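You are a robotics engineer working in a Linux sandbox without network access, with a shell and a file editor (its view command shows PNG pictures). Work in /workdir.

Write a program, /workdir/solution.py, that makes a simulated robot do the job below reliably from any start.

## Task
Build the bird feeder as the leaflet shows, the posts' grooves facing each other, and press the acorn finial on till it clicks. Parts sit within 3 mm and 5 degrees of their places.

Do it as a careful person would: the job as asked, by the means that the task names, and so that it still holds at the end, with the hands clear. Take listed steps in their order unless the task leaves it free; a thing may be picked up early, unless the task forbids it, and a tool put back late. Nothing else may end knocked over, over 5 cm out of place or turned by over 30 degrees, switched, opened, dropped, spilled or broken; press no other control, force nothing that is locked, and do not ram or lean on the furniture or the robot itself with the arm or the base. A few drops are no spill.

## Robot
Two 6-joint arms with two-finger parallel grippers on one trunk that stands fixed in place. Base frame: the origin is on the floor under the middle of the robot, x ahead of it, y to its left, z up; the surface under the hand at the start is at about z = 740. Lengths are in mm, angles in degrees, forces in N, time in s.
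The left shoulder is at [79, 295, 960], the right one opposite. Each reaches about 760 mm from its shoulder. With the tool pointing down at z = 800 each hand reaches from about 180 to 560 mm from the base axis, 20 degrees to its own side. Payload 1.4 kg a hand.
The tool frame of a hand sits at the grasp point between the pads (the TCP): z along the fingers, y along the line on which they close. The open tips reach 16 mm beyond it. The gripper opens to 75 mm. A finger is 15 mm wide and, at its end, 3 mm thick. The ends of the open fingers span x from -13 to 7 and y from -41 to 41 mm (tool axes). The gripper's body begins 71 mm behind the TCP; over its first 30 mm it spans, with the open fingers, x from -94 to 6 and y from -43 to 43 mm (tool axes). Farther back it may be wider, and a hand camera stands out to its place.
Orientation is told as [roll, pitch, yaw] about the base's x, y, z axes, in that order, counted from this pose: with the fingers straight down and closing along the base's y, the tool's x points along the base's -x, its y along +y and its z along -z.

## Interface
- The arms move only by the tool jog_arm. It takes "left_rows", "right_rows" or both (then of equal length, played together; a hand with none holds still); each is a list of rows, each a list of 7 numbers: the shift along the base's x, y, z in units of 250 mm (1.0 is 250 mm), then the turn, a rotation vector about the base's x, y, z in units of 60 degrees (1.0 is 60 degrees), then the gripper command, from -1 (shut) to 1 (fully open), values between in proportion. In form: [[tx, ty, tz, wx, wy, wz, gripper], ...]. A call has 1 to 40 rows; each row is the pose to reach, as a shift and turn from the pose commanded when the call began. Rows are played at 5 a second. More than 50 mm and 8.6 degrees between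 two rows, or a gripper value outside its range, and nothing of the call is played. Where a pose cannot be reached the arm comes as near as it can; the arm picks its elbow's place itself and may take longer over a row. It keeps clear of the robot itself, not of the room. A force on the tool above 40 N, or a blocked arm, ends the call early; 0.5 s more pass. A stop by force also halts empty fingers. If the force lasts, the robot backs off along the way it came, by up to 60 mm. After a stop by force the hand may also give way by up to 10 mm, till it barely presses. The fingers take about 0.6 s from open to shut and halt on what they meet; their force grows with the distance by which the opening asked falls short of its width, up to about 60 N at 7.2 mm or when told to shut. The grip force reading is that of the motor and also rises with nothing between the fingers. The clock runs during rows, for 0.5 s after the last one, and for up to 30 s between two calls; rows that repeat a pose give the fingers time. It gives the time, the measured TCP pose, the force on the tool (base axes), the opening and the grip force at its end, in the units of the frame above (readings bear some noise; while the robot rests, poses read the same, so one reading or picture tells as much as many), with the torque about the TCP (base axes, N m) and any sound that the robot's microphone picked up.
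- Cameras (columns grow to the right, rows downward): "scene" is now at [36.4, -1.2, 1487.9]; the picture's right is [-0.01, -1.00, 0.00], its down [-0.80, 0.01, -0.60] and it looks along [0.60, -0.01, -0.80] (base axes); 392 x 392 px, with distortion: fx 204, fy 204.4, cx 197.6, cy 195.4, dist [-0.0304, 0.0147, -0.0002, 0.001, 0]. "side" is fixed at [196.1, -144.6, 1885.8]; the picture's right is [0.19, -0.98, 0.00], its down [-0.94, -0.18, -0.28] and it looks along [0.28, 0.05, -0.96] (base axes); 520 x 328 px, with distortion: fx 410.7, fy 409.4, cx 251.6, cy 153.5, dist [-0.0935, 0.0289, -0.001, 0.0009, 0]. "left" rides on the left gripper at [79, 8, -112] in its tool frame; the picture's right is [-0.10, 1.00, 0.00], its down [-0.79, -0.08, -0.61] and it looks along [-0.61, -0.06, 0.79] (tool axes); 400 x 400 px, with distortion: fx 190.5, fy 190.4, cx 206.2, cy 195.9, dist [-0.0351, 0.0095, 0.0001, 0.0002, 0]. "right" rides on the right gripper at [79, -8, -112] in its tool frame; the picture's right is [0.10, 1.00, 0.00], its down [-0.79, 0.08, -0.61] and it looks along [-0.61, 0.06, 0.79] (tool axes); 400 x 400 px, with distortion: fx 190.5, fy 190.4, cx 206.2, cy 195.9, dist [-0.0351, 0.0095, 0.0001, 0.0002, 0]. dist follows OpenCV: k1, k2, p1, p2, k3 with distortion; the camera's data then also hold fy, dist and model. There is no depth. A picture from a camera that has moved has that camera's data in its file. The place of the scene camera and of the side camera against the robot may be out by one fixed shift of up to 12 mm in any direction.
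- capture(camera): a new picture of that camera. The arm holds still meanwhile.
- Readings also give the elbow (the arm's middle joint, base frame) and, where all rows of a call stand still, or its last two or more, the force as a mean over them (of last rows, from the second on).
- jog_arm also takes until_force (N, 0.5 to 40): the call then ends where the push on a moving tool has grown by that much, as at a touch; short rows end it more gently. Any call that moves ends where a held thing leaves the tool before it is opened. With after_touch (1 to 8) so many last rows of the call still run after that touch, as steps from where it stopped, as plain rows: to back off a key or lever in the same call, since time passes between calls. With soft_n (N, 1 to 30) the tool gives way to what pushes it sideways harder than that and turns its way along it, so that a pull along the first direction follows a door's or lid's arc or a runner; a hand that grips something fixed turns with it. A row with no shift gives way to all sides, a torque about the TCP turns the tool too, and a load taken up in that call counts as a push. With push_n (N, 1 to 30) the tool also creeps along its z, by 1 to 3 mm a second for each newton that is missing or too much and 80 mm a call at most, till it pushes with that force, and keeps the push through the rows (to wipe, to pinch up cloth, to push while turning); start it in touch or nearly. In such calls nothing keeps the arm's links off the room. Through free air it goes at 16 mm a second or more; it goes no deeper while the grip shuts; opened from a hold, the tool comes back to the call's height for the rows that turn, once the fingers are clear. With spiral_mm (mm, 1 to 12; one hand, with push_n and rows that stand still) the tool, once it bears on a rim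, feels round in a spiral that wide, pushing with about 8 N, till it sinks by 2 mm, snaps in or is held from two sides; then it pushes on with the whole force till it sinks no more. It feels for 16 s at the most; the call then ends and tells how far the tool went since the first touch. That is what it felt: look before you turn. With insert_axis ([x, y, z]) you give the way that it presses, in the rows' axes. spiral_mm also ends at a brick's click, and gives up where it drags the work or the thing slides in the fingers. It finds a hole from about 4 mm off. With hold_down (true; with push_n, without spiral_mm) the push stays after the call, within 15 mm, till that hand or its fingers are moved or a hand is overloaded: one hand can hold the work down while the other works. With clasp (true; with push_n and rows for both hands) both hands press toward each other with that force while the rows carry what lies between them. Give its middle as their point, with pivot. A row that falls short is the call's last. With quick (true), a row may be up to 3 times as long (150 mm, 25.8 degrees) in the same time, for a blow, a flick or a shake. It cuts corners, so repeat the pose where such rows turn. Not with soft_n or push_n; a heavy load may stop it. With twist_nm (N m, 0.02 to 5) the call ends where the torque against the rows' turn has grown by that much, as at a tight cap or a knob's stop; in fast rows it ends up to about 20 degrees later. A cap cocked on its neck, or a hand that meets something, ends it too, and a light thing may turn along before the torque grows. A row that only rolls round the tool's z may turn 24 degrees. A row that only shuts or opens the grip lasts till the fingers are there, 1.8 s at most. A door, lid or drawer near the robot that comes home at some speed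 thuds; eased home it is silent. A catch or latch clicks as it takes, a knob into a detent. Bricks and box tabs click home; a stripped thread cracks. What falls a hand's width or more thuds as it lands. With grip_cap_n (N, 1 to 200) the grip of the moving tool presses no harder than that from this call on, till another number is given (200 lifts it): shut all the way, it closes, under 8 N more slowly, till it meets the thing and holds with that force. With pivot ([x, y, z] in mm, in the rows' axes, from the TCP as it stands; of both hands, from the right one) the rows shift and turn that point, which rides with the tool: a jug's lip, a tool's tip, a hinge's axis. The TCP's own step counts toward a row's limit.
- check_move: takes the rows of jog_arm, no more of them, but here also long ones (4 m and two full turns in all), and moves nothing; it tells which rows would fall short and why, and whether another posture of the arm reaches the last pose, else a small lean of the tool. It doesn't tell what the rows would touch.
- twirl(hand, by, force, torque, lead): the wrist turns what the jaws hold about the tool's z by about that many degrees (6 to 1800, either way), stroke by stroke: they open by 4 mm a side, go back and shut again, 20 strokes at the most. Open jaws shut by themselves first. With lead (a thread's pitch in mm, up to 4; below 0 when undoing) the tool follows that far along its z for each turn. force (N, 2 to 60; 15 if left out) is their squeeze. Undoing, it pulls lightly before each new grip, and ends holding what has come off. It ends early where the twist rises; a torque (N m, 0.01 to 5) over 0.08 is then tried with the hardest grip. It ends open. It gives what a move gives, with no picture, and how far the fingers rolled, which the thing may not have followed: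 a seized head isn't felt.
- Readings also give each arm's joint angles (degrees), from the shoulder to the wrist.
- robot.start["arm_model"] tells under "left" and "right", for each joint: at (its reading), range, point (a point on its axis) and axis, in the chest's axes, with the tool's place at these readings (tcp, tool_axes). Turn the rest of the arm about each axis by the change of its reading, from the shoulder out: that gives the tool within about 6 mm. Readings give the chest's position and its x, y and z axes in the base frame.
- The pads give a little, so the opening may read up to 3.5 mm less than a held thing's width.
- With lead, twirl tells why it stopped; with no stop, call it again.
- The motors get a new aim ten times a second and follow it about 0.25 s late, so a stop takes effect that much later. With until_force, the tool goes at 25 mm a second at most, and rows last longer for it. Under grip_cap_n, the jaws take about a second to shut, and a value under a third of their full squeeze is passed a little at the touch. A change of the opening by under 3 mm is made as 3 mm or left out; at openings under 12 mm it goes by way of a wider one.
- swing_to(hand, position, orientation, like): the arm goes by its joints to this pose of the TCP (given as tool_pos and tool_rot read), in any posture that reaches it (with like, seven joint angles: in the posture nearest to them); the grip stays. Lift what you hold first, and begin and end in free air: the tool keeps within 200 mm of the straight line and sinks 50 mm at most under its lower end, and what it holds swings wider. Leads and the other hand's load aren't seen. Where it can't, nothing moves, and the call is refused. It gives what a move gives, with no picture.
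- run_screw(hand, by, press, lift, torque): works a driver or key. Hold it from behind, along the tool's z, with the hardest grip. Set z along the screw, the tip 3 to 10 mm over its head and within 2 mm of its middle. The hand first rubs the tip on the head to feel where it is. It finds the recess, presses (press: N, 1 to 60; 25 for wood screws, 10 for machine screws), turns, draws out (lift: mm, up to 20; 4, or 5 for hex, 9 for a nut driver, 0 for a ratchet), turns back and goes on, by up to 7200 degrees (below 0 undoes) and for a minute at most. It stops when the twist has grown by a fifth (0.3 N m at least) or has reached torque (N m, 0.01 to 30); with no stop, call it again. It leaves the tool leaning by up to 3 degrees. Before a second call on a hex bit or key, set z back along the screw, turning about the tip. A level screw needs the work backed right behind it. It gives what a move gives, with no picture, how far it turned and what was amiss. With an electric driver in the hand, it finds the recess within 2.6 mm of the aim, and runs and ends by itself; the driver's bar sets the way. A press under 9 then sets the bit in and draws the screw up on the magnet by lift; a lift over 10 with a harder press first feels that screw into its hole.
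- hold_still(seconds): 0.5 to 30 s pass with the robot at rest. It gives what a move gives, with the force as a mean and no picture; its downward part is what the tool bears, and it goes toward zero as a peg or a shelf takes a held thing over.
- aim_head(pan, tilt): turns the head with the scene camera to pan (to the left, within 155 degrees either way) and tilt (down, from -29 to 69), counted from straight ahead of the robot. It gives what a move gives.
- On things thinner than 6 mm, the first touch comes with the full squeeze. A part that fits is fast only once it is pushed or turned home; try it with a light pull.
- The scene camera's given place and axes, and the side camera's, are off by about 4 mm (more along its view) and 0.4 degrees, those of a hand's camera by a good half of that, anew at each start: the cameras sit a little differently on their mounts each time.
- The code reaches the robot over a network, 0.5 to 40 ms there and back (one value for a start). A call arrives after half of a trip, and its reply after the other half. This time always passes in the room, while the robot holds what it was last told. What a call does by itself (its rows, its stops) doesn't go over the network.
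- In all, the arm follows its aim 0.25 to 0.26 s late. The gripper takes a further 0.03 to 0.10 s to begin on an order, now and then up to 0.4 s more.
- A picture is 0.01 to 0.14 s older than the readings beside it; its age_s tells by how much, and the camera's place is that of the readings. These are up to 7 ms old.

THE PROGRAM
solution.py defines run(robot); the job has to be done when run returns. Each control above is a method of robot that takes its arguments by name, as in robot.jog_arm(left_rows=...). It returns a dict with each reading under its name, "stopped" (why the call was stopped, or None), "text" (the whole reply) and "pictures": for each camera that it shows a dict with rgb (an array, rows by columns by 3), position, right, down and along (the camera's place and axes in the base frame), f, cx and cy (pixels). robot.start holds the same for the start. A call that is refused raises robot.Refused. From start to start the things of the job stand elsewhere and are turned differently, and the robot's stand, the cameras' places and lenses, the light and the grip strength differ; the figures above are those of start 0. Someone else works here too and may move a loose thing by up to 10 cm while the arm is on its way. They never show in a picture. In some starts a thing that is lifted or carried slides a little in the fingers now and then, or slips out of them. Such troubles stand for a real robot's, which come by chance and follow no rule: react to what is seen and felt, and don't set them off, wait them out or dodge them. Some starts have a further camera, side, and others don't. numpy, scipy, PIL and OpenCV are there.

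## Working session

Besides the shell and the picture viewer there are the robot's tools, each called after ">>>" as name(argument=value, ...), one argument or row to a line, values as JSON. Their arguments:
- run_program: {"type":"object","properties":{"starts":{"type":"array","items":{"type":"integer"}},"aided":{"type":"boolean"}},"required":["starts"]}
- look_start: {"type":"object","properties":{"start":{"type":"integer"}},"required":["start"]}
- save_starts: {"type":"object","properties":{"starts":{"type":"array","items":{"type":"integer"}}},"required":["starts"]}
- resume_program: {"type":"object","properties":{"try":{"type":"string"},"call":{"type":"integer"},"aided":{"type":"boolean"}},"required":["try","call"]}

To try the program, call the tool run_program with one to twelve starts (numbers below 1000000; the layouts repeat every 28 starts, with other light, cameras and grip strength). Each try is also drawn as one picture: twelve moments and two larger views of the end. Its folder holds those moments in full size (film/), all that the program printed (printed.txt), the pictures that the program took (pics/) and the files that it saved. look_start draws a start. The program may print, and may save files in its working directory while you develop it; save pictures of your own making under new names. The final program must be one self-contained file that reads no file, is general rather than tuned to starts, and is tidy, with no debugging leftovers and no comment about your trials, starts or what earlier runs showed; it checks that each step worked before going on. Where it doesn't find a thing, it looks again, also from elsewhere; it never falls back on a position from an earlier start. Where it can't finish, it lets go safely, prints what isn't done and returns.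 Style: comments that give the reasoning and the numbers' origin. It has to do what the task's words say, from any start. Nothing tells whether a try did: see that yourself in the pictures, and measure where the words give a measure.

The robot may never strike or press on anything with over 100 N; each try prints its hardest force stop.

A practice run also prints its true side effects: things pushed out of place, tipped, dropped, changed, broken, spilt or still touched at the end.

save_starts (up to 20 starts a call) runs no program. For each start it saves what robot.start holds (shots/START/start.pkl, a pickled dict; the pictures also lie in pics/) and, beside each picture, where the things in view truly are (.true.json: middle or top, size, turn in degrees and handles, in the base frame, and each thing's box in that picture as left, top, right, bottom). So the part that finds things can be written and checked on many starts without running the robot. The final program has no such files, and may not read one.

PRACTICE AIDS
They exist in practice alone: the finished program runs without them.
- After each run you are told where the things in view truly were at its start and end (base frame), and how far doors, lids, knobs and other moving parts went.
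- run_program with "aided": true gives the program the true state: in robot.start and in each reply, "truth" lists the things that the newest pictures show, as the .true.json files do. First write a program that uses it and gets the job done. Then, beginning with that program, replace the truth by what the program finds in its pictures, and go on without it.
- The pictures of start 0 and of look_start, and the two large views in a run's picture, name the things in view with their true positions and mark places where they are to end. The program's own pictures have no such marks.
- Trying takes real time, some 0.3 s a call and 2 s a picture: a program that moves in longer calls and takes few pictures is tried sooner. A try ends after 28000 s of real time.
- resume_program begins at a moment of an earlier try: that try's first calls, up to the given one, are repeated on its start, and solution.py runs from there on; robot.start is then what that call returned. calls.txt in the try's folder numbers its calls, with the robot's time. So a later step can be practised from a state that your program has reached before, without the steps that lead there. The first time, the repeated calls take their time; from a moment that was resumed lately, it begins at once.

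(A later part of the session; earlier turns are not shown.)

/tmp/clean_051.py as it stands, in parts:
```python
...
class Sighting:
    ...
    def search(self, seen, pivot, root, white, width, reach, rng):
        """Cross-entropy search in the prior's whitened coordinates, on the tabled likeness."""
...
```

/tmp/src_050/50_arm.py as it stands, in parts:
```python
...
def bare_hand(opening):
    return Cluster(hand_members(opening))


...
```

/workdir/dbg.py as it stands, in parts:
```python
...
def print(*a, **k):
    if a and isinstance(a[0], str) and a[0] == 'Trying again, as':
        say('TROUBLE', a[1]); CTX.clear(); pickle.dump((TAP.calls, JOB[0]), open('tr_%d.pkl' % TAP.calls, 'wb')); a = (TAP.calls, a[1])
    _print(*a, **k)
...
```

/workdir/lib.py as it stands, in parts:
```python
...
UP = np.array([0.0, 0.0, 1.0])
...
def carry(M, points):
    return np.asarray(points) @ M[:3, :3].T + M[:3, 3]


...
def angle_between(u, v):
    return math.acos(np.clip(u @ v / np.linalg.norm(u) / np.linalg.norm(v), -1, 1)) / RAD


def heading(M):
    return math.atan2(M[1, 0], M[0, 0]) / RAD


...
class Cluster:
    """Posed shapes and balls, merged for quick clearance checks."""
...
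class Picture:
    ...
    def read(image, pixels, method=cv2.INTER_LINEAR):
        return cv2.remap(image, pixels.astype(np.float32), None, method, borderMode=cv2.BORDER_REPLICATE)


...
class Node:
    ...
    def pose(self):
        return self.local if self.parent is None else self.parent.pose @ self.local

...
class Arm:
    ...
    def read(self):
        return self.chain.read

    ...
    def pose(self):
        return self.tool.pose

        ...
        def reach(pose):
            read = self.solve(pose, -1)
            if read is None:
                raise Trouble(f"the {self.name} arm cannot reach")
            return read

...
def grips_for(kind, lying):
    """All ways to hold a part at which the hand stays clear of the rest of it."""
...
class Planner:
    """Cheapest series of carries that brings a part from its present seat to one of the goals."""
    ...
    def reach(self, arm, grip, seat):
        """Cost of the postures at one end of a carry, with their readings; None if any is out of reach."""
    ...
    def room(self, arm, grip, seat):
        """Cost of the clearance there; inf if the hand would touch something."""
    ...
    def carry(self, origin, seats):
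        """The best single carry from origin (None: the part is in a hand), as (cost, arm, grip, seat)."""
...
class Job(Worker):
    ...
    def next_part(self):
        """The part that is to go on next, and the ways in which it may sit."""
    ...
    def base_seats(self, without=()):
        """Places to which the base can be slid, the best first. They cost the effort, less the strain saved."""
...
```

View /workdir/v/a.png

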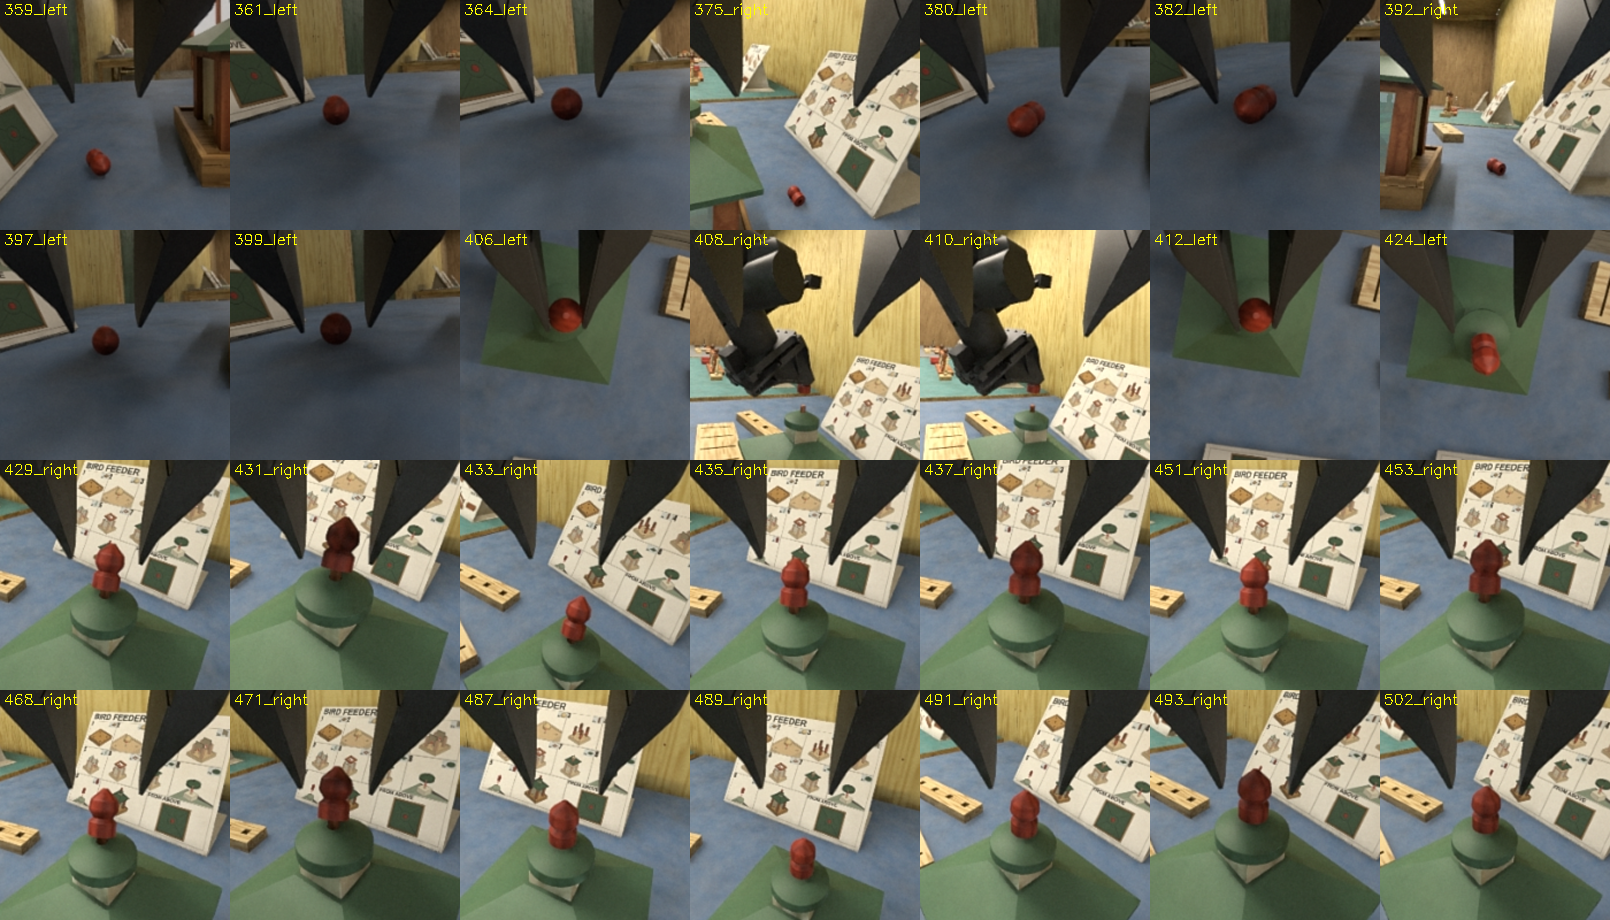

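```bash
cd /workdir && ls *.py | tr '\n' ' '; cat /tmp/unused.py | head -20; cat > t_off.py <<'E'
"""offline access to a pickled job: from t_off import *; w = load(path)"""
import sys, types, pickle, subprocess, glob
import numpy as np
src = ''.join(open(f).read() for f in sorted(glob.glob('/workdir/src/*.py')))
m = types.ModuleType('solmod'); sys.modules['solmod'] = m
exec(compile(src, 'lib.py', 'exec'), m.__dict__)
open('/workdir/lib.py','w').write(src)
class Tap: pass
m.Tap = Tap; Tap.__module__ = 'solmod'
globals().update({k: v for k, v in m.__dict__.items() if not k.startswith('__')})
np.set_printoptions(precision=1, suppress=True, linewidth=200)
def load(path): return pickle.load(open(path, 'rb'))[1]
E
cat > /tmp/a.py <<'E'
import sys; sys.path.insert(0,'/workdir')
from t_off import *
import time
w=load('/workdir/runs/052_start197/tr_387.pkl'); sc=w.scene
print(sc.least_gap, sc.base.pose[:3,3], heading(sc.base.pose), sc.acorn.middle, sc.acorn.pose[:3,2])
part,goals=w.next_part()
t=time.time(); seats=w.base_seats(); print(len(seats), time.time()-t)
pl=Planner(sc,sc.base)
print('self', pl.carry(pl.origin,[pl.origin]))
n=0
for arm in sc.arms:
    for g in grips_for('base',False):
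        r=pl.reach(arm,g,pl.origin)
        if r and pl.room(arm,g,pl.origin)<1e9: n+=1; print(arm.name, g.pose[:3,3], 'tilt %.0f'%angle_between(g.pose[:3,2],-UP), '%.1f %.1f'%(r[0],pl.room(arm,g,pl.origin)))
for s in seats[:40]:
    c=pl.carry(pl.origin,[s])
    here=sc.base.local; sc.base.local=s.pose
    p2=Planner(sc,sc.acorn); e=p2.carry(p2.origin,[p2.origin])[0]; sc.base.local=here
    print(s.pose[:2,3], '%.0f'%heading(s.pose), '%.1f'%s.cost, '%.1f'%c[0], '%.1f'%e)
E
python3 /tmp/a.py
```

```text
an1.py an10.py an11.py an12.py an13.py an2.py an3.py an4.py an5.py an6.py an7.py an8.py an9.py armfit.py ba.py ba2.py dbg.py ed.py explib.py kin0.py lay.py ld.py lib.py models0.py p_acorn.py p_body.py prog.py prog_drop.py prog_jam.py prog_off.py prog_peck.py replay.py sheet.py show.py solution.py t1.py t2.py t3.py t4.py t_acorn.py t_gamma.py t_plan.py t_scene.py t_sheet.py t_table.py t_track.py t_why.py t_x.py vis.py import ast,re,collections
src=open('/workdir/lib.py').read(); t=ast.parse(src)
loads=collections.Counter(); stores=collections.Counter()
for n in ast.walk(t):
    if isinstance(n,ast.Name): (loads if isinstance(n.ctx,ast.Load) else stores)[n.id]+=1
    elif isinstance(n,ast.Attribute): (loads if isinstance(n.ctx,ast.Load) else stores)[n.attr]+=1
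    elif isinstance(n,(ast.FunctionDef,ast.ClassDef)): stores[n.name]+=1
print('never read:',[k for k in stores if not loads[k] and not k.startswith('_')])
for f in ast.walk(t):
    if isinstance(f,ast.FunctionDef):
        names={n.id for n in ast.walk(f) if isinstance(n,ast.Name) and isinstance(n.ctx,ast.Load)}
        st={n.id for n in ast.walk(f) if isinstance(n,ast.Name) and isinstance(n.ctx,ast.Store)}|{a.arg for a in f.args.args}
        u=[x for x in st-names if x not in('_','self')]
        if u: print(f.name,'unused',u)
        # defaults never overridden are listed for a look by eye
print('long lines',[(i+1,len(l)) for i,l in enumerate(src.split('\n')) if len(l)>120])
2.0 [416.3 -62.2 740.1] -2.232596964544588 [528.9 -94.8 751.5] [0.2 1.  0. ]
28 1.6447646617889404
self (inf, None, None, None)
[391.3 -62.2] -2 0.3 inf 4.0
[416.3 -32.2] -2 0.4 inf inf
[416.3 -62.2] -17 0.4 inf inf
[391.3 -62.2] 13 0.5 inf inf
[391.3 -32.2] -2 0.5 inf 3.2
[391.3 -92.2] -2 0.5 inf 4.3
[391.3 -62.2] -17 0.5 inf 2.8
[391.3 -92.2] 13 0.6 inf 11.4
[416.3 -32.2] -17 0.6 inf 3.7
[391.3 -32.2] 13 0.6 inf 6.8
[391.3 -32.2] -17 0.7 inf 2.6
[391.3 -92.2] -17 0.7 inf 3.4
[416.3 -62.2] -32 0.8 inf inf
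[416.3  -2.2] -2 0.8 inf inf
[391.3  -2.2] -2 0.9 inf 2.7
[416.3 -32.2] -32 0.9 inf 3.5
[ 391.3 -122.2] 13 0.9 inf 5.7
[391.3  -2.2] 13 0.9 inf 3.0
[ 391.3 -122.2] -2 0.9 inf 5.1
[416.3  -2.2] -17 1.0 inf 3.0
[391.3  -2.2] -17 1.0 inf 1.4
[ 391.3 -122.2] -17 1.0 inf 4.0
[416.3  -2.2] -32 1.2 inf 3.0
[416.3 -32.2] -47 1.3 inf 3.9
[416.3  -2.2] -47 1.5 inf 3.0
[ 391.3 -182.2] 13 1.8 inf 3.4
[ 416.3 -182.2] 13 1.8 inf 13.8
[ 391.3 -182.2] -2 1.8 inf 6.8
```

```bash
cd /workdir && cat > /tmp/a.py <<'E'
import sys; sys.path.insert(0,'/workdir')
from t_off import *
import collections
w=load('/workdir/runs/052_start197/tr_387.pkl'); sc=w.scene
pl=Planner(sc,sc.base)
riders = Cluster([(shape, pl.origin.pose @ local) for shape, local in pl.riders])
res=collections.defaultdict(list)
for g in grips_for('base',False):
    tilt=round(angle_between(g.pose[:3,2],-UP))
    gap=riders.gap(bare_hand(round(g.opening)), pl.origin.pose@g.pose, 20.)
    r=[bool(pl.reach(arm,g,pl.origin)) for arm in sc.arms]
    res[round(g.cost*50),tilt].append((round(gap),sum(r)))
for k,v in sorted(res.items()):
    if max(x[0] for x in v)>-8: print(k,max(x[0] for x in v),sum(x[1] for x in v),len(v))
E
python3 /tmp/a.py; sed -n 1,64p src/50_arm.py; sed -n 130,330p src/50_arm.py
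```

```text
(68, 60) -5 8 8
(68, 65) 3 8 8
(68, 70) 3 8 8


# ---------------------------------------------------------------------------
# An arm: readings, clearances, paths, and moves that allow for soft joints.
# ---------------------------------------------------------------------------

ROW_UNITS = np.array([250.0] * 3 + [60.0] * 3)
FULL_OPENING = 75.0
NO_FORCE = np.zeros(3)
# The joints' calibration, from their response to small steps and known loads: each rests this many degrees
# short of its command, more for each N m that it bears, and gives way with this stiffness (N m per radian).
LAG = np.array([0.19, 0.24, 0.10, 0.21, 0.25, 0.26])
LAG_PER_TORQUE = np.array([0.0, 0.04, 0.05, 0.10, 0.29, 0.0])
STIFFNESS = np.array([80.0, 80.0, 80.0, 10.0, 10.0, 10.0])
# What the offsets of Chain leave unexplained; it changes over some tens of degrees of joint travel.
SLOP = np.array([0.7, 0.7, 0.7, 0.2, 0.2, 0.2])
SLOP_TRAVEL = 25.0
LINK_RADIUS = 46.0
# In newtons, from the arm's sag under each.
WEIGHTS = {"base": 3.5, "post": 0.42, "wall": 0.33, "pane": 0.54, "cone": 0.25,
           "frame": 0.7, "roof": 2.2, "cupola": 0.2, "acorn": 0.07}
# The robot's own body, as check_move outlines it: the beam that bears the arms, their feet, the head's mast.
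TRUNK = Cluster([(Shape("dark").box(84, 700, 862, 445, (84, 0)), np.eye(4))],
                [(65, y, z, LINK_RADIUS) for y in (-300, 300) for z in (860, 910, 960)]
                + [(0, 0, z, 75) for z in range(900, 1500, 100)])


class Trouble(Exception):
    """A step did not go as planned."""


class Jammed(Trouble):
    """A held part does not go into its seat."""


class Missing(Trouble):
    """A thing is not where it should be."""

    def __init__(self, thing):
        super().__init__(f"the {thing.kind} is not where it was")
        self.thing = thing


def read_pose(reply, name):
    return from_roll_pitch_yaw(reply[name + "_tool_pos"], reply[name + "_tool_rot"])


def hand_members(opening):
    """The hand's shapes in the tool's frame; without an opening, all but the fingers."""
    return [(GRIPPER_BODY, np.eye(4)), (HAND_CAMERA, np.eye(4))] + [
        (finger, shift(y=sign * opening / 2)) for sign, finger in FINGERS.items() if opening is not None]


def link_balls(side, q):
    points = chain(side, q)[0]
    centres = [a + (b - a) * share for a, b in zip(points[1:3], points[2:4]) for share in np.linspace(0.2, 1, 6)]
    return np.column_stack([np.array([*centres, points[4]]), np.full(13, LINK_RADIUS)])


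@functools.lru_cache(maxsize=None)
def bare_hand(opening):
    return Cluster(hand_members(opening))


class Arm:
    def __init__(self, scene, name, side):
        self.scene, self.robot, self.name, self.side = scene, scene.robot, name, side
        start = self.robot.start
        self.aim = read_pose(start, name)
        self.chain = Chain(scene.filter, side, joint_angles(side, self.aim))
        self.tool = Node(scene.filter, self.chain, np.eye(4), SLOP)
        self.mount = inverse(self.aim) @ Picture(start["pictures"][name]).reported
        # The camera's place on the hand, and how far it may be off, are given with the task.
        self.mount[:3, 3] = 79.3, 7.8 * side, -112.2
        self.camera = Node(scene.filter, self.tool, self.mount, [2.0, 2.0, 3.0, 0.3, 0.3, 0.3])
        self.opening = self.gap = FULL_OPENING
        self.load = self.grip = None

    @property
    def read(self):
        return self.chain.read

    @property
    def pose(self):
        return self.tool.pose

    def note(self, pose):
        """Take in a reading of the tool's pose."""
        motors = joint_angles(self.side, pose)
        if motors is not None and np.abs(motors - self.chain.motors).max() > 0.03:
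            kept = math.exp(-np.linalg.norm(motors - self.chain.motors) / SLOP_TRAVEL - 0.01)
            self.chain.set(motors)
            self.scene.filter.redefine(self.tool.slot, kept * np.eye(STATES)[self.tool.slot])
            self.tool.local = blend(np.eye(4), self.tool.local, kept)
            self.tool.loosen(SLOP * math.sqrt(1 - kept ** 2))

    def solve(self, pose, room=0.0):
        """The readings at which the hand is truly at this pose; None if it is out of reach."""
        bias = self.chain.bias
        true = joint_angles(self.side, shift(*-bias[12:]) @ pose @ inverse(self.tool.local))
        if true is None:
            return None
        read = true - bias[:6] - bias[6:12] * own_weight_torques(self.side, true - bias[:6])
        return read if joint_room(read) >= room else None

    def pose_at(self, read):
        bias = self.chain.bias
        true = read + bias[:6] + bias[6:12] * own_weight_torques(self.side, read)
        return shift(*bias[12:]) @ chain(self.side, true)[2] @ self.tool.local

    def body(self, read=None):
        """The hand's shapes and the links' balls, where they are or would be at these readings."""
        pose = self.pose if read is None else self.pose_at(read)
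        balls = link_balls(self.side, self.read if read is None else read)
        balls[:, :3] += self.chain.bias[12:]
        return [(shape, pose @ local) for shape, local in hand_members(self.gap)], balls

    def clearance(self, read, moving, obstacles, limit):
        """Least distance of the moving cluster (in the tool's frame) and the links from all else."""
        # The robot keeps clear of itself by its readings; the room is seen through the cameras.
        as_read, balls = chain(self.side, read)[2], link_balls(self.side, read)
        gap = moving.distance(carry(inverse(as_read), balls[:3, :3]), limit, LINK_RADIUS)
        gap = TRUNK.gap(moving, as_read, gap)
        # Over the waist's axis the arm would swing round.
        gap = min(gap, (balls[-1, :2] - (60, 300 * self.side)) @ turn("z", read[0])[:2, 0] - 30)
        pose, centres = self.pose_at(read), balls[:, :3] + self.chain.bias[12:]
        lowest = min((moving.skin @ pose[2, :3]).min() + pose[2, 3], centres[:, 2].min() - LINK_RADIUS)
        gap = min(gap, lowest - TABLE)
        if len(obstacles.balls):
            apart = np.linalg.norm(centres[:, None] - obstacles.balls[:, :3], axis=2) - obstacles.balls[:, 3]
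            gap = min(gap, apart.min() - LINK_RADIUS)
        return obstacles.gap(moving, pose, obstacles.distance(centres, gap, LINK_RADIUS))

    def laden(self):
        if self.load is None:
            return bare_hand(round(max(self.gap, self.opening)))
        return Cluster(hand_members(self.gap) + [(self.load.shape, self.load.local)])

    def route(self, goal):
        for margin in (22.0, 14.0, 8.0):
            corners = Router(self, goal, margin).corners()
            if corners:
                return corners
        raise Trouble(f"no free path for the {self.name} arm")

    def play(self, commands):
        """Send joint commands as rows. Tells whether they ran to their end."""
        steps, last = [], self.aim
        for command in commands:
            pose = chain(self.side, np.clip(command, JOINT_LOW - 1.5, JOINT_HIGH + 1.5))[2]
            change = difference(pose, last)
            # A row may go 50 mm and 8.6 degrees, a call has 40 rows, and its turns must stay under a half turn.
            count = int(max(np.linalg.norm(change[:3]) / 48, np.linalg.norm(change[3:]) / 8.2)) + 1
            steps += [blend(last, pose, k / count) for k in range(1, count + 1)]
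            last = pose
        while steps:
            rows = []
            for pose in steps[:40]:
                change = difference(pose, self.aim)
                if np.linalg.norm(change[3:]) > 165:
                    break
                rows.append([*(change / ROW_UNITS).tolist(), float(2 * self.opening / FULL_OPENING - 1)])
            try:
                reply = self.robot.jog_arm(**{self.name + "_rows": rows})
            except self.robot.Refused as refusal:
                raise Trouble(f"a move was refused ({refusal})") from refusal
            self.aim, steps = steps[len(rows) - 1], steps[len(rows):]
            self.scene.take(reply)
            if reply["stopped"] or "out of reach" in reply["text"]:
                # The robot then takes the poses that both hands have got to as their commands.
                steps = None
                for arm in self.scene.arms:
                    arm.aim = read_pose(reply, arm.name)
            if self.load and self.opening == 0 and self.gap < self.grip.width / 2 - 1:
                raise Missing(self.load)
        return steps is not None

    def follow(self, path, gives=None):
        """Go through these readings, each joint led by its lag, and by what it is to give under a force."""
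        commands, last, turned, way = [], self.read, self.read, np.zeros(6)
        for k, q in enumerate(path):
            moving = np.abs(q - last) > 0.04
            turned = np.where(moving & (np.sign(q - last) != way), last, turned)
            way, last = np.where(moving, np.sign(q - last), way), np.where(moving, q, last)
            lag = LAG + BACKLASH + LAG_PER_TORQUE * np.abs(own_weight_torques(self.side, q))
            commands.append(q + way * lag + self.sag(q) + (0 if gives is None else gives[k]))
        # The play in a joint is taken up from where it last turned round.
        self.chain.read = turned
        done = self.play(commands + commands[-1:])
        self.chain.set(self.chain.motors)
        return done

    def give(self, read, force, point):
        """Degrees by which to command the joints past these readings, to exert a force at a point of the tool."""
        levers = jacobian(self.side, read, carry(chain(self.side, read)[2], point))[:3]
        return levers.T @ force / 1000 / RAD / STIFFNESS / RAD

    def sag(self, read):
        if self.load is None:
            return 0.0
        return self.give(read, WEIGHTS[self.load.kind] * UP, carry(self.load.local, self.load.shape.centre))

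    def stroke(self, legs, point=(0, 0, 0)):
        """Go through legs of (pose, force that the point is to exert there, rows)."""
        def reach(pose):
            read = self.solve(pose, -1)
            if read is None:
                raise Trouble(f"the {self.name} arm cannot reach")
            return read

        path, gives, start, pushed, offset = [], [], self.pose, np.zeros(3), shift(*point)
        for pose, force, count in legs:
            # A joint that turns by more than 3 degrees a row swings past its place.
            count = max(count, int(np.abs(reach(pose) - (path[-1] if path else self.read)).max() / 3) + 1)
            for share in np.arange(1, count + 1) / count:
                path.append(reach(blend(start @ offset, pose @ offset, share) @ inverse(offset)))
                gives.append(self.give(path[-1], pushed + (force - pushed) * share, point))
            start, pushed = pose, force
        return self.follow(path, gives)

    def travel(self, goal):
        """Go to these readings through free air."""
        # A round part that slipped out at full speed would roll on, out of reach or off the table.
        pace = 14 if self.load and not SYMMETRY[self.load.kind] else 40
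        for _ in range(3):
            path, last = [], self.read
            for corner in self.route(goal):
                # Rows of 7 degrees and pace mm at most, eased at both ends so that corners are not cut.
                swing = max(np.linalg.norm(jacobian(self.side, q, self.pose_at(q)[:3, 3])[:3] @ (corner - last))
                            for q in (last, corner))
                count = int(max(np.abs(corner - last).max() / 6.5, swing / pace)) + 1
                if count > 2:
                    shares = np.interp(range(1, count + 3), [0, 2, count, count + 2], [0, 1, count - 1, count]) / count
                else:
                    shares = np.arange(1, count + 2) / (count + 1)
                path += [last + (corner - last) * share for share in shares]
                last = corner
            # With its elbow nearly straight the arm swings on for a second, which would spoil a picture.
            if self.follow(path) and (np.abs(goal - self.read).max() < 1.5 or self.follow([goal] * 5)):
                return
        raise Trouble(f"the {self.name} arm is held up")

    def line(self, pose, pace=12.0):
        """Move straight to a pose, by pace mm a row."""
        return self.stroke([(pose, NO_FORCE, int(math.dist(pose[:3, 3], self.pose[:3, 3]) / pace) + 2)])

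    def miss(self, pose, point):
        """Shift of a point on the tool, and turn, that would bring the hand to this pose."""
        return difference(pose @ shift(*point), self.pose @ shift(*point))

    def settle(self, pose, point, within):
        """Move to a pose in free air, and again until the point is within so many mm (or mm by axis) of its place."""
        if np.linalg.norm(self.miss(pose, point)[3:]) > 35:
            raise Trouble(f"the {self.name} hand would have to turn too far")
        for _ in range(4):
            if not self.line(pose):
                raise Trouble(f"the {self.name} hand met something")
            if np.linalg.norm(self.miss(pose, point)[:3] / within) < 1:
                break

    def set_opening(self, opening):
        """Move the fingers, with the arm at ease where it is."""
        self.opening = min(opening, FULL_OPENING)
        self.follow([self.read] * 4)
```

```bash
cd /workdir
python3 - <<'E'
import glob,re,collections
mis=[]; rows=[]
for f in sorted(glob.glob('runs/0[345]*/log.txt')):
    L=open(f).read().split('\n'); i=0
    while i<len(L):
        if 'SEAT acorn' in L[i] and float(L[i].split()[-1].strip(']') or 0)>900:
            tilt=[l for l in L[:i] if 'PICK acorn' in l][-1:]; tilt=tilt[0].split()[6] if tilt else '?'
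            j=i+1; out=[]; sec=False
            while j<len(L) and not any(k in L[j] for k in('SEATED','TROUBLE')):
                if 'SECOND' in L[j]: out.append('|')
                m=re.search(r'confirm acorn (\w+) (\d+)/',L[j])
                if m: out.append(m[1][0]+m[2])
                if 'SHIFTED acorn' in L[j]: out.append('S')
                if 'ENTER' in L[j]: out.append('+' if 'True' in L[j] else '-')
                m=re.search(r'misfit ([\d.]+)',L[j])
                if m: mis.append(float(m[1])); out.append('m'+m[1])
                j+=1
            rows.append((f.split('/')[1],tilt,' '.join(out),'TROUBLE' if j<len(L) and 'TROUBLE' in L[j] else ''))
            i=j
        i+=1
print(len(rows), sorted(mis)[::8], sorted(mis)[-8:])
n=collections.Counter()
for r in rows:
    t=r[2].split('|')
    if len(t)>1: n[t[1].split()[0][0] if t[1].split() else '?']+=1
print(n)
for r in rows:
    if 'N' in r[2] or r[3] or 'S' in r[2].split('+')[0] or int(r[1] if r[1]!='?' else 90)<50: print(*r)
E
```

```text
69 [0.08, 0.16, 0.4, 0.44, 0.45, 0.5, 0.56, 0.7] [0.69, 0.7, 0.7, 0.71, 0.73, 0.74, 0.77, 0.78]
Counter({'T': 56, 'N': 10})
030_start134 43 T81 | T47 T81 - - - | N31 T43 T81 - - - | N31 T43 T81 - - - | T43 T81 - - - TROUBLE
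030_start134 43 T71 | N25 T31 T75 - - - TROUBLE
031_start134 43 T117 | N0 N0 T112 + T120 m0.26 
032_start140 58  TROUBLE
032_start141 38 T79 | N20 N20 T79 T79 | N18 N18 T79 + T112 m0.15 
032_start142 48 T83 | T35 T82 T82 | T35 T82 - - + T114 m0.11 
033_start144 48 T84 | T25 T85 - + T118 m0.21 
035_start159 68  TROUBLE
035_start159 43 T75 | N25 N25 T75 - + T112 m0.11 
035_start163 43 T78 | N0 N0 T78 + T117 m0.09 
039_start169 38 T65 | N21 N21 T67 + T110 m0.08 
039_start170 48 T80 | T37 T79 - + T115 m0.10 
039_start172 48 T77 | N23 N23 T80 + T80 | T36 T75 + T114 m0.17 
045_start1010 48 T83 | T34 T83 + T117 m0.16 
045_start1083 68 T82 | N0 N0 T82 - + T118 m0.24 
048_start179 63  TROUBLE
048_start179 48 T83 | T83 | T83 + T116 m0.09 
050_start187 68 T87 | N0 N0 T87 + T122 m0.31 
050_start191 43 T79 | N0 N0 T79 + T111 m0.13 
```

```bash
cd /workdir && sed -n '/^class Shape/,/^def make_shapes/p' src/20_shapes.py | head -60; sed -n 44,160p src/40_estimate.py; cat replay.py | head -50; cat prog_drop.py prog_peck.py | head -70
```

```text
class Shape:
    def __init__(self, colour):
        self.colour = colour
        self.lines = np.zeros((0, 2, 3))
        self.lathes = []
        self.planes = np.zeros((0, MOST_FACES, 4))
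        self.hulls, self.colours = [], []

    def solid(self, points, colour=None):
        faces = np.unique(ConvexHull(points).equations.round(4), axis=0)
        # Past a sharp edge the faces alone would make distances seem too short; the bounding box mends that.
        box = np.vstack([np.eye(3), -np.eye(3)])
        faces = np.vstack([faces, np.column_stack([box, -(points @ box.T).max(0)])])[:MOST_FACES]
        padded = np.tile([0.0, 0.0, 0.0, -1e4], (1, MOST_FACES, 1))
        padded[0, :len(faces)] = faces
        self.planes = np.concatenate([self.planes, padded])
        self.hulls.append(np.array(points, float))
        self.colours.append(colour or self.colour)
        self.corners = np.concatenate(self.hulls)
        self.centre = (self.corners.min(0) + self.corners.max(0)) / 2
        self.radius = np.linalg.norm(self.corners - self.centre, axis=1).max()
        return self

    def box(self, half, low, high, half_y=None, at=(0, 0)):
        return self.solid(np.vstack([square(half, low, half_y, at), square(half, high, half_y, at)]))

    def fence(self, inner, outer, low, high):
        """Four bars round a square opening."""
        middle, half = (inner + outer) / 2, (outer - inner) / 2
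        for sign in (1, -1):
            self.box(half, low, high, outer, (sign * middle, 0)).box(outer, low, high, half, (0, sign * middle))
        return self.wires(square(outer, low), square(outer, high)).wires(square(inner, low), square(inner, high))

    def loop(self, points):
        self.lines = np.concatenate([self.lines, np.stack([np.roll(points, 1, 0), points], 1)])
        return self

    def wires(self, lower, upper):
        self.lines = np.concatenate([self.lines, np.stack([lower, upper], 1)])
        self.loop(lower).loop(upper)
        self.lines = self.lines[np.sort(np.unique(self.lines, axis=0, return_index=True)[1])]
        return self

    def prism(self, lower, upper, colour=None):
        return self.wires(lower, upper).solid(np.vstack([lower, upper]), colour)

    def lathe(self, profile, creases=(), colour=None):
        """A turned body from (radius, height) pairs; creases are the pairs that show as a line."""
        self.lathes.append((np.array([(0, profile[0][1]), *profile, (0, profile[-1][1])], float), creases))
        for lower, upper in zip(profile, profile[1:]):
            self.solid(np.vstack([circle(*lower, 12), circle(*upper, 12)]), colour)
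        return self

    def edges(self, eye):
        """End points of the lines, with the outlines that turned bodies show to this eye."""
        found = [self.lines]
        away, bearing = math.hypot(eye[0], eye[1]) + 1e-6, math.atan2(eye[1], eye[0])
        count = 20
        between = (np.arange(count) + 0.5) * 2 * math.pi / count
        for profile, creases in self.lathes:
class Node:
    """A pose that rides on a parent (None: the table). Its error is a nudge in its own axes."""

    def __init__(self, filter_, parent, local, spread):
        self.filter, self.parent, self.local = filter_, parent, local
        self.slot = filter_.enrol(self, spread)

    @property
    def pose(self):
        return self.local if self.parent is None else self.parent.pose @ self.local

    def absorb(self, change):
        self.local = self.local @ nudge(change)

    def slopes(self):
        """The node's twist per unit of each state."""
        slopes = np.zeros((6, STATES)) if self.parent is None else self.parent.slopes()
        slopes[:, self.slot] = twists(self.pose)
        return slopes

    def slopes_against(self, other, frame):
        """The nudge of this node against the other, in a frame's axes and about its origin."""
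        return np.linalg.solve(twists(frame), self.slopes() - (0 if other is None else other.slopes()))

    def doubt(self, other, frame):
        return np.sqrt(np.diag(self.filter.spread(self.slopes_against(other, frame))))

    def rides_on(self, other):
        return self.parent is other or (isinstance(self.parent, Node) and self.parent.rides_on(other))

    def hang_on(self, parent):
        """From now on move with this parent; nothing that is known gets lost."""
        pose = self.pose
        self.filter.redefine(self.slot, self.slopes_against(parent, pose))
        self.parent, self.local = parent, pose if parent is None else inverse(parent.pose) @ pose

    def put(self, parent, local, spread, frame=None):
        """Forget what was known, and start anew from this pose."""
        self.filter.redefine(self.slot, np.zeros((6, STATES)))
        self.parent, self.local = parent, local
        self.loosen(spread, frame)

    def loosen(self, spread, frame=None):
        """The node may have moved on its parent by so much along and about a frame's axes."""
        root = np.linalg.solve(twists(self.pose), twists(self.pose if frame is None else frame)) * spread
        self.filter.covariance[self.slot, self.slot] += root @ root.T

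    def pin(self, other, pose, spread, frame):
        """Contact with the other tells that the node is at this pose, to within spread along the frame's axes."""
        move = inverse(frame) @ pose @ inverse(self.pose) @ frame
        information = np.diag(1 / np.square(spread))
        self.filter.learn(self.slopes_against(other, frame), information, information @ difference(move, np.eye(4)))


class Chain:
    """The true pose of a hand from its joint readings.

    The task puts the hands 2 to 6 degrees off their readings. That is modelled as an offset per joint
    (about 1 degree in the arm and 2 in the wrist), a sag in step with each joint's load, and one shift.
    """

    def __init__(self, filter_, side, read):
        self.side, self.bias, self.read = side, np.zeros(15), read
        self.slot = filter_.enrol(self, [1.2, 1.2, 1.2, 2.5, 2.5, 2.5] + [0.0, 0.1, 0.1, 0.3, 0.3, 0.3] + [12.0] * 3)
        self.set(read)

    def set(self, motors):
        self.motors, self.read = motors, np.clip(self.read, motors - BACKLASH, motors + BACKLASH)
        self.torques = own_weight_torques(self.side, motors)
        self.absorb(0)

    def absorb(self, change):
        self.bias = self.bias + change
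        self.true = self.read + self.bias[:6] + self.bias[6:12] * self.torques
        self.pose = shift(*self.bias[12:]) @ chain(self.side, self.true)[2]

    def slopes(self):
        joints = jacobian(self.side, self.true, -self.bias[12:])
        slopes = np.zeros((6, STATES))
        slopes[:, self.slot] = np.hstack([joints, joints * self.torques, np.eye(6)[:, :3]])
        return slopes


class Thing(Node):
    def __init__(self, filter_, kind):
        super().__init__(filter_, None, np.eye(4), np.zeros(6))
        self.kind, self.found, self.fitted, self.seat = kind, False, False, None
        self.haunts = []    # the seats that it came from or was bound for: it may drop into them
        self.missed = 0     # pictures in a row that should have shown it, and did not
        self.fell = False   # out of a hand, and not picked up since
        self.grooves, self.tints = np.zeros(4), []

    def rename_axes(self, rotation):
        """The thing stands as it stood, but its axes turn out to be these."""
        self.local = self.local @ rotation
        self.filter.redefine(self.slot, twists(rotation).T @ np.eye(STATES)[self.slot])

    @property
    def root(self):
        return self.parent.root if isinstance(self.parent, Thing) else self

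    @property
    def shape(self):
        return SHAPES[self.kind]

    @property
    def middle(self):
        return carry(self.pose, self.shape.centre)
"""replay.py RUN CK UPTO : feed logged replies to the current code (valid till decisions diverge)"""
import sys, pickle, os, glob
run, ck, upto = sys.argv[1], sys.argv[2], int(sys.argv[3])
d = '/workdir/runs/' + run
os.makedirs('/tmp/rp', exist_ok=True); os.chdir('/tmp/rp')
g = {'__name__': '__main__'}
exec(open('/workdir/solution.py').read().replace("if isinstance(_v, type) and _v.__module__ == __name__", "if isinstance(_v, type) and _v.__module__ == '__main__'"), g)
calls = pickle.load(open(d + '/calls.pkl', 'rb')); shots = {c: s for c, s, _ in pickle.load(open(d + '/shots.pkl', 'rb'))}
class Stop(BaseException): pass
class R:
    Refused = ValueError
    start = {'t': 5}
    def __getattr__(s, name):
        def call(**k):
            i = g['TAP'].calls
            if i >= upto: raise Stop
            n, kk, r = calls[i]
            if n != name: print('diverged at', i, name, n); raise Stop
            r = dict(r)
            if name == 'capture': r['pictures'] = dict([shots[i + 1]])
            return r
        return call
g['TAP'] = g['Tap'](R())
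job = g['restore'](d + '/ck_%s.pkl' % ck)
try: job.build()
except Stop: pass
g['OUT'].flush(); print(open('log.txt').read())
wrap(Worker, 'lies_on', after=lambda r, w, t, s: say('RECOVER lies_on', t.kind, s.kind, r, t.middle, 'tilt %.0f' % angle_between(t.pose[:3, 2], UP)))
class Done(Exception): pass
def drop(job, part, support, at):
    lying = LYING.get(part.kind, np.eye(4))
    seats = [Seat(None, support.pose @ shift(*at, TOPS[support.kind] + 10) @ turn('z', yaw) @ lying, 0.0) for yaw in range(0, 360, 30)]
    def step():
        cost, arm, grip, seat = (lambda p: p.carry(p.origin, seats))(Planner(job.scene, part))
        if arm is None: print('no carry for', part.kind, support.kind); return None
        job.pick(arm, part, grip)
        arm.travel(arm.solve(shift(z=HOVER) @ seat.pose @ inverse(part.local)))
        return arm
    arm = job.persist(step)
    if arm is None: return
    arm.set_opening(arm.grip.opening); arm.opening = 0
    part.haunts = []
    print(TAP.calls, 'dropped', part.kind, 'on', support.kind, part.middle.round())
    job.persist(job.recover, part)
    print(TAP.calls, '   found', part.middle.round(), 'on', getattr(part.parent, 'kind', None), 'tilt %.0f' % angle_between(part.pose[:3, 2], UP))
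def practice(robot):
    job = Job(robot); sc = job.scene
    job.persist(job.survey)
    rng = np.random.default_rng(int(abs(robot.start['left_tool_pos'][0]) * 10))
    try:
        for part, support in ((sc.cupola, sc.base), (sc.acorn, sc.panel_rack), (sc.cone, sc.base), (sc.cone, sc.base), (sc.cone, sc.base)):
            a = rng.uniform(0, 6.28); r = (rng.uniform(40, 85) if part is sc.acorn else rng.uniform(8, 24)) if support is sc.base else 50
            drop(job, part, support, (r * np.cos(a), r * np.sin(a)) if support is not sc.panel_rack else (-110, 25))
            if part is not sc.cone: print(TAP.calls, '   aside', job.persist(job.set_aside, part))
        job.fit_next(); print(TAP.calls, 'cone fitted')
    except Trouble as t: print('FAILED', t)
    job.withdraw()
def foot_of(f): return carry(inverse(f.seat.pose), f.part.pose[:3, 3])[:2]
def plain(f, a): return f.stroke([(f.tool(6, a), NO_FORCE, 4), (f.tool(-7, a), NO_FORCE, 5), (f.tool(-7, a), -0.5 * UP, 1)])
def by_force(f, a): return f.stroke([(f.tool(6, a), NO_FORCE, 4), (f.tool(-3, a), NO_FORCE, 4), (f.tool(-3, a), -0.8 * UP, 3)])
def drag_pos(f):
    return f.stroke([(f.tool(-7, -1.0 * foot_of(f)), -0.5 * UP, 5)])
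def drag_force(f):
    foot = foot_of(f); way = -foot / max(np.linalg.norm(foot), 1.0)
    return f.stroke([(f.tool(-3), np.array([*(0.5 * way), -0.8]), 5)])
def circle_round(f):
    return f.stroke([(f.tool(-3, 3 * np.array([math.cos(t), math.sin(t)])), -0.8 * UP, 2) for t in np.arange(9) * math.pi / 4] + [(f.tool(-3), -0.8 * UP, 2)])
PLANS = {'plain+pos': (plain, drag_pos), 'plain+force': (plain, drag_force), 'force+force': (by_force, drag_force), 'force+circle': (by_force, circle_round)}
_lead_in = Worker.lead_in
def lead_in(w, arm, f, seen):
    if f.part.kind in ('cupola', 'acorn'):
        w.line_up(arm, f, True)
        asides = np.random.default_rng(1).normal(0, 1.1, (10, 2))
        for name, (first, then) in PLANS.items():
            res = ''
            for a in asides:
                k = 0 if first(f, a) else 1 if then(f) else 2 if then(f) else 9
                res += str(k); say('TRIAL', name, k, foot_of(f), '%.1f' % f.height())
                arm.line(f.tool(8), 4)
            print(f.part.kind, name, res)
    _lead_in(w, arm, f, seen)
Worker.lead_in = lead_in
```

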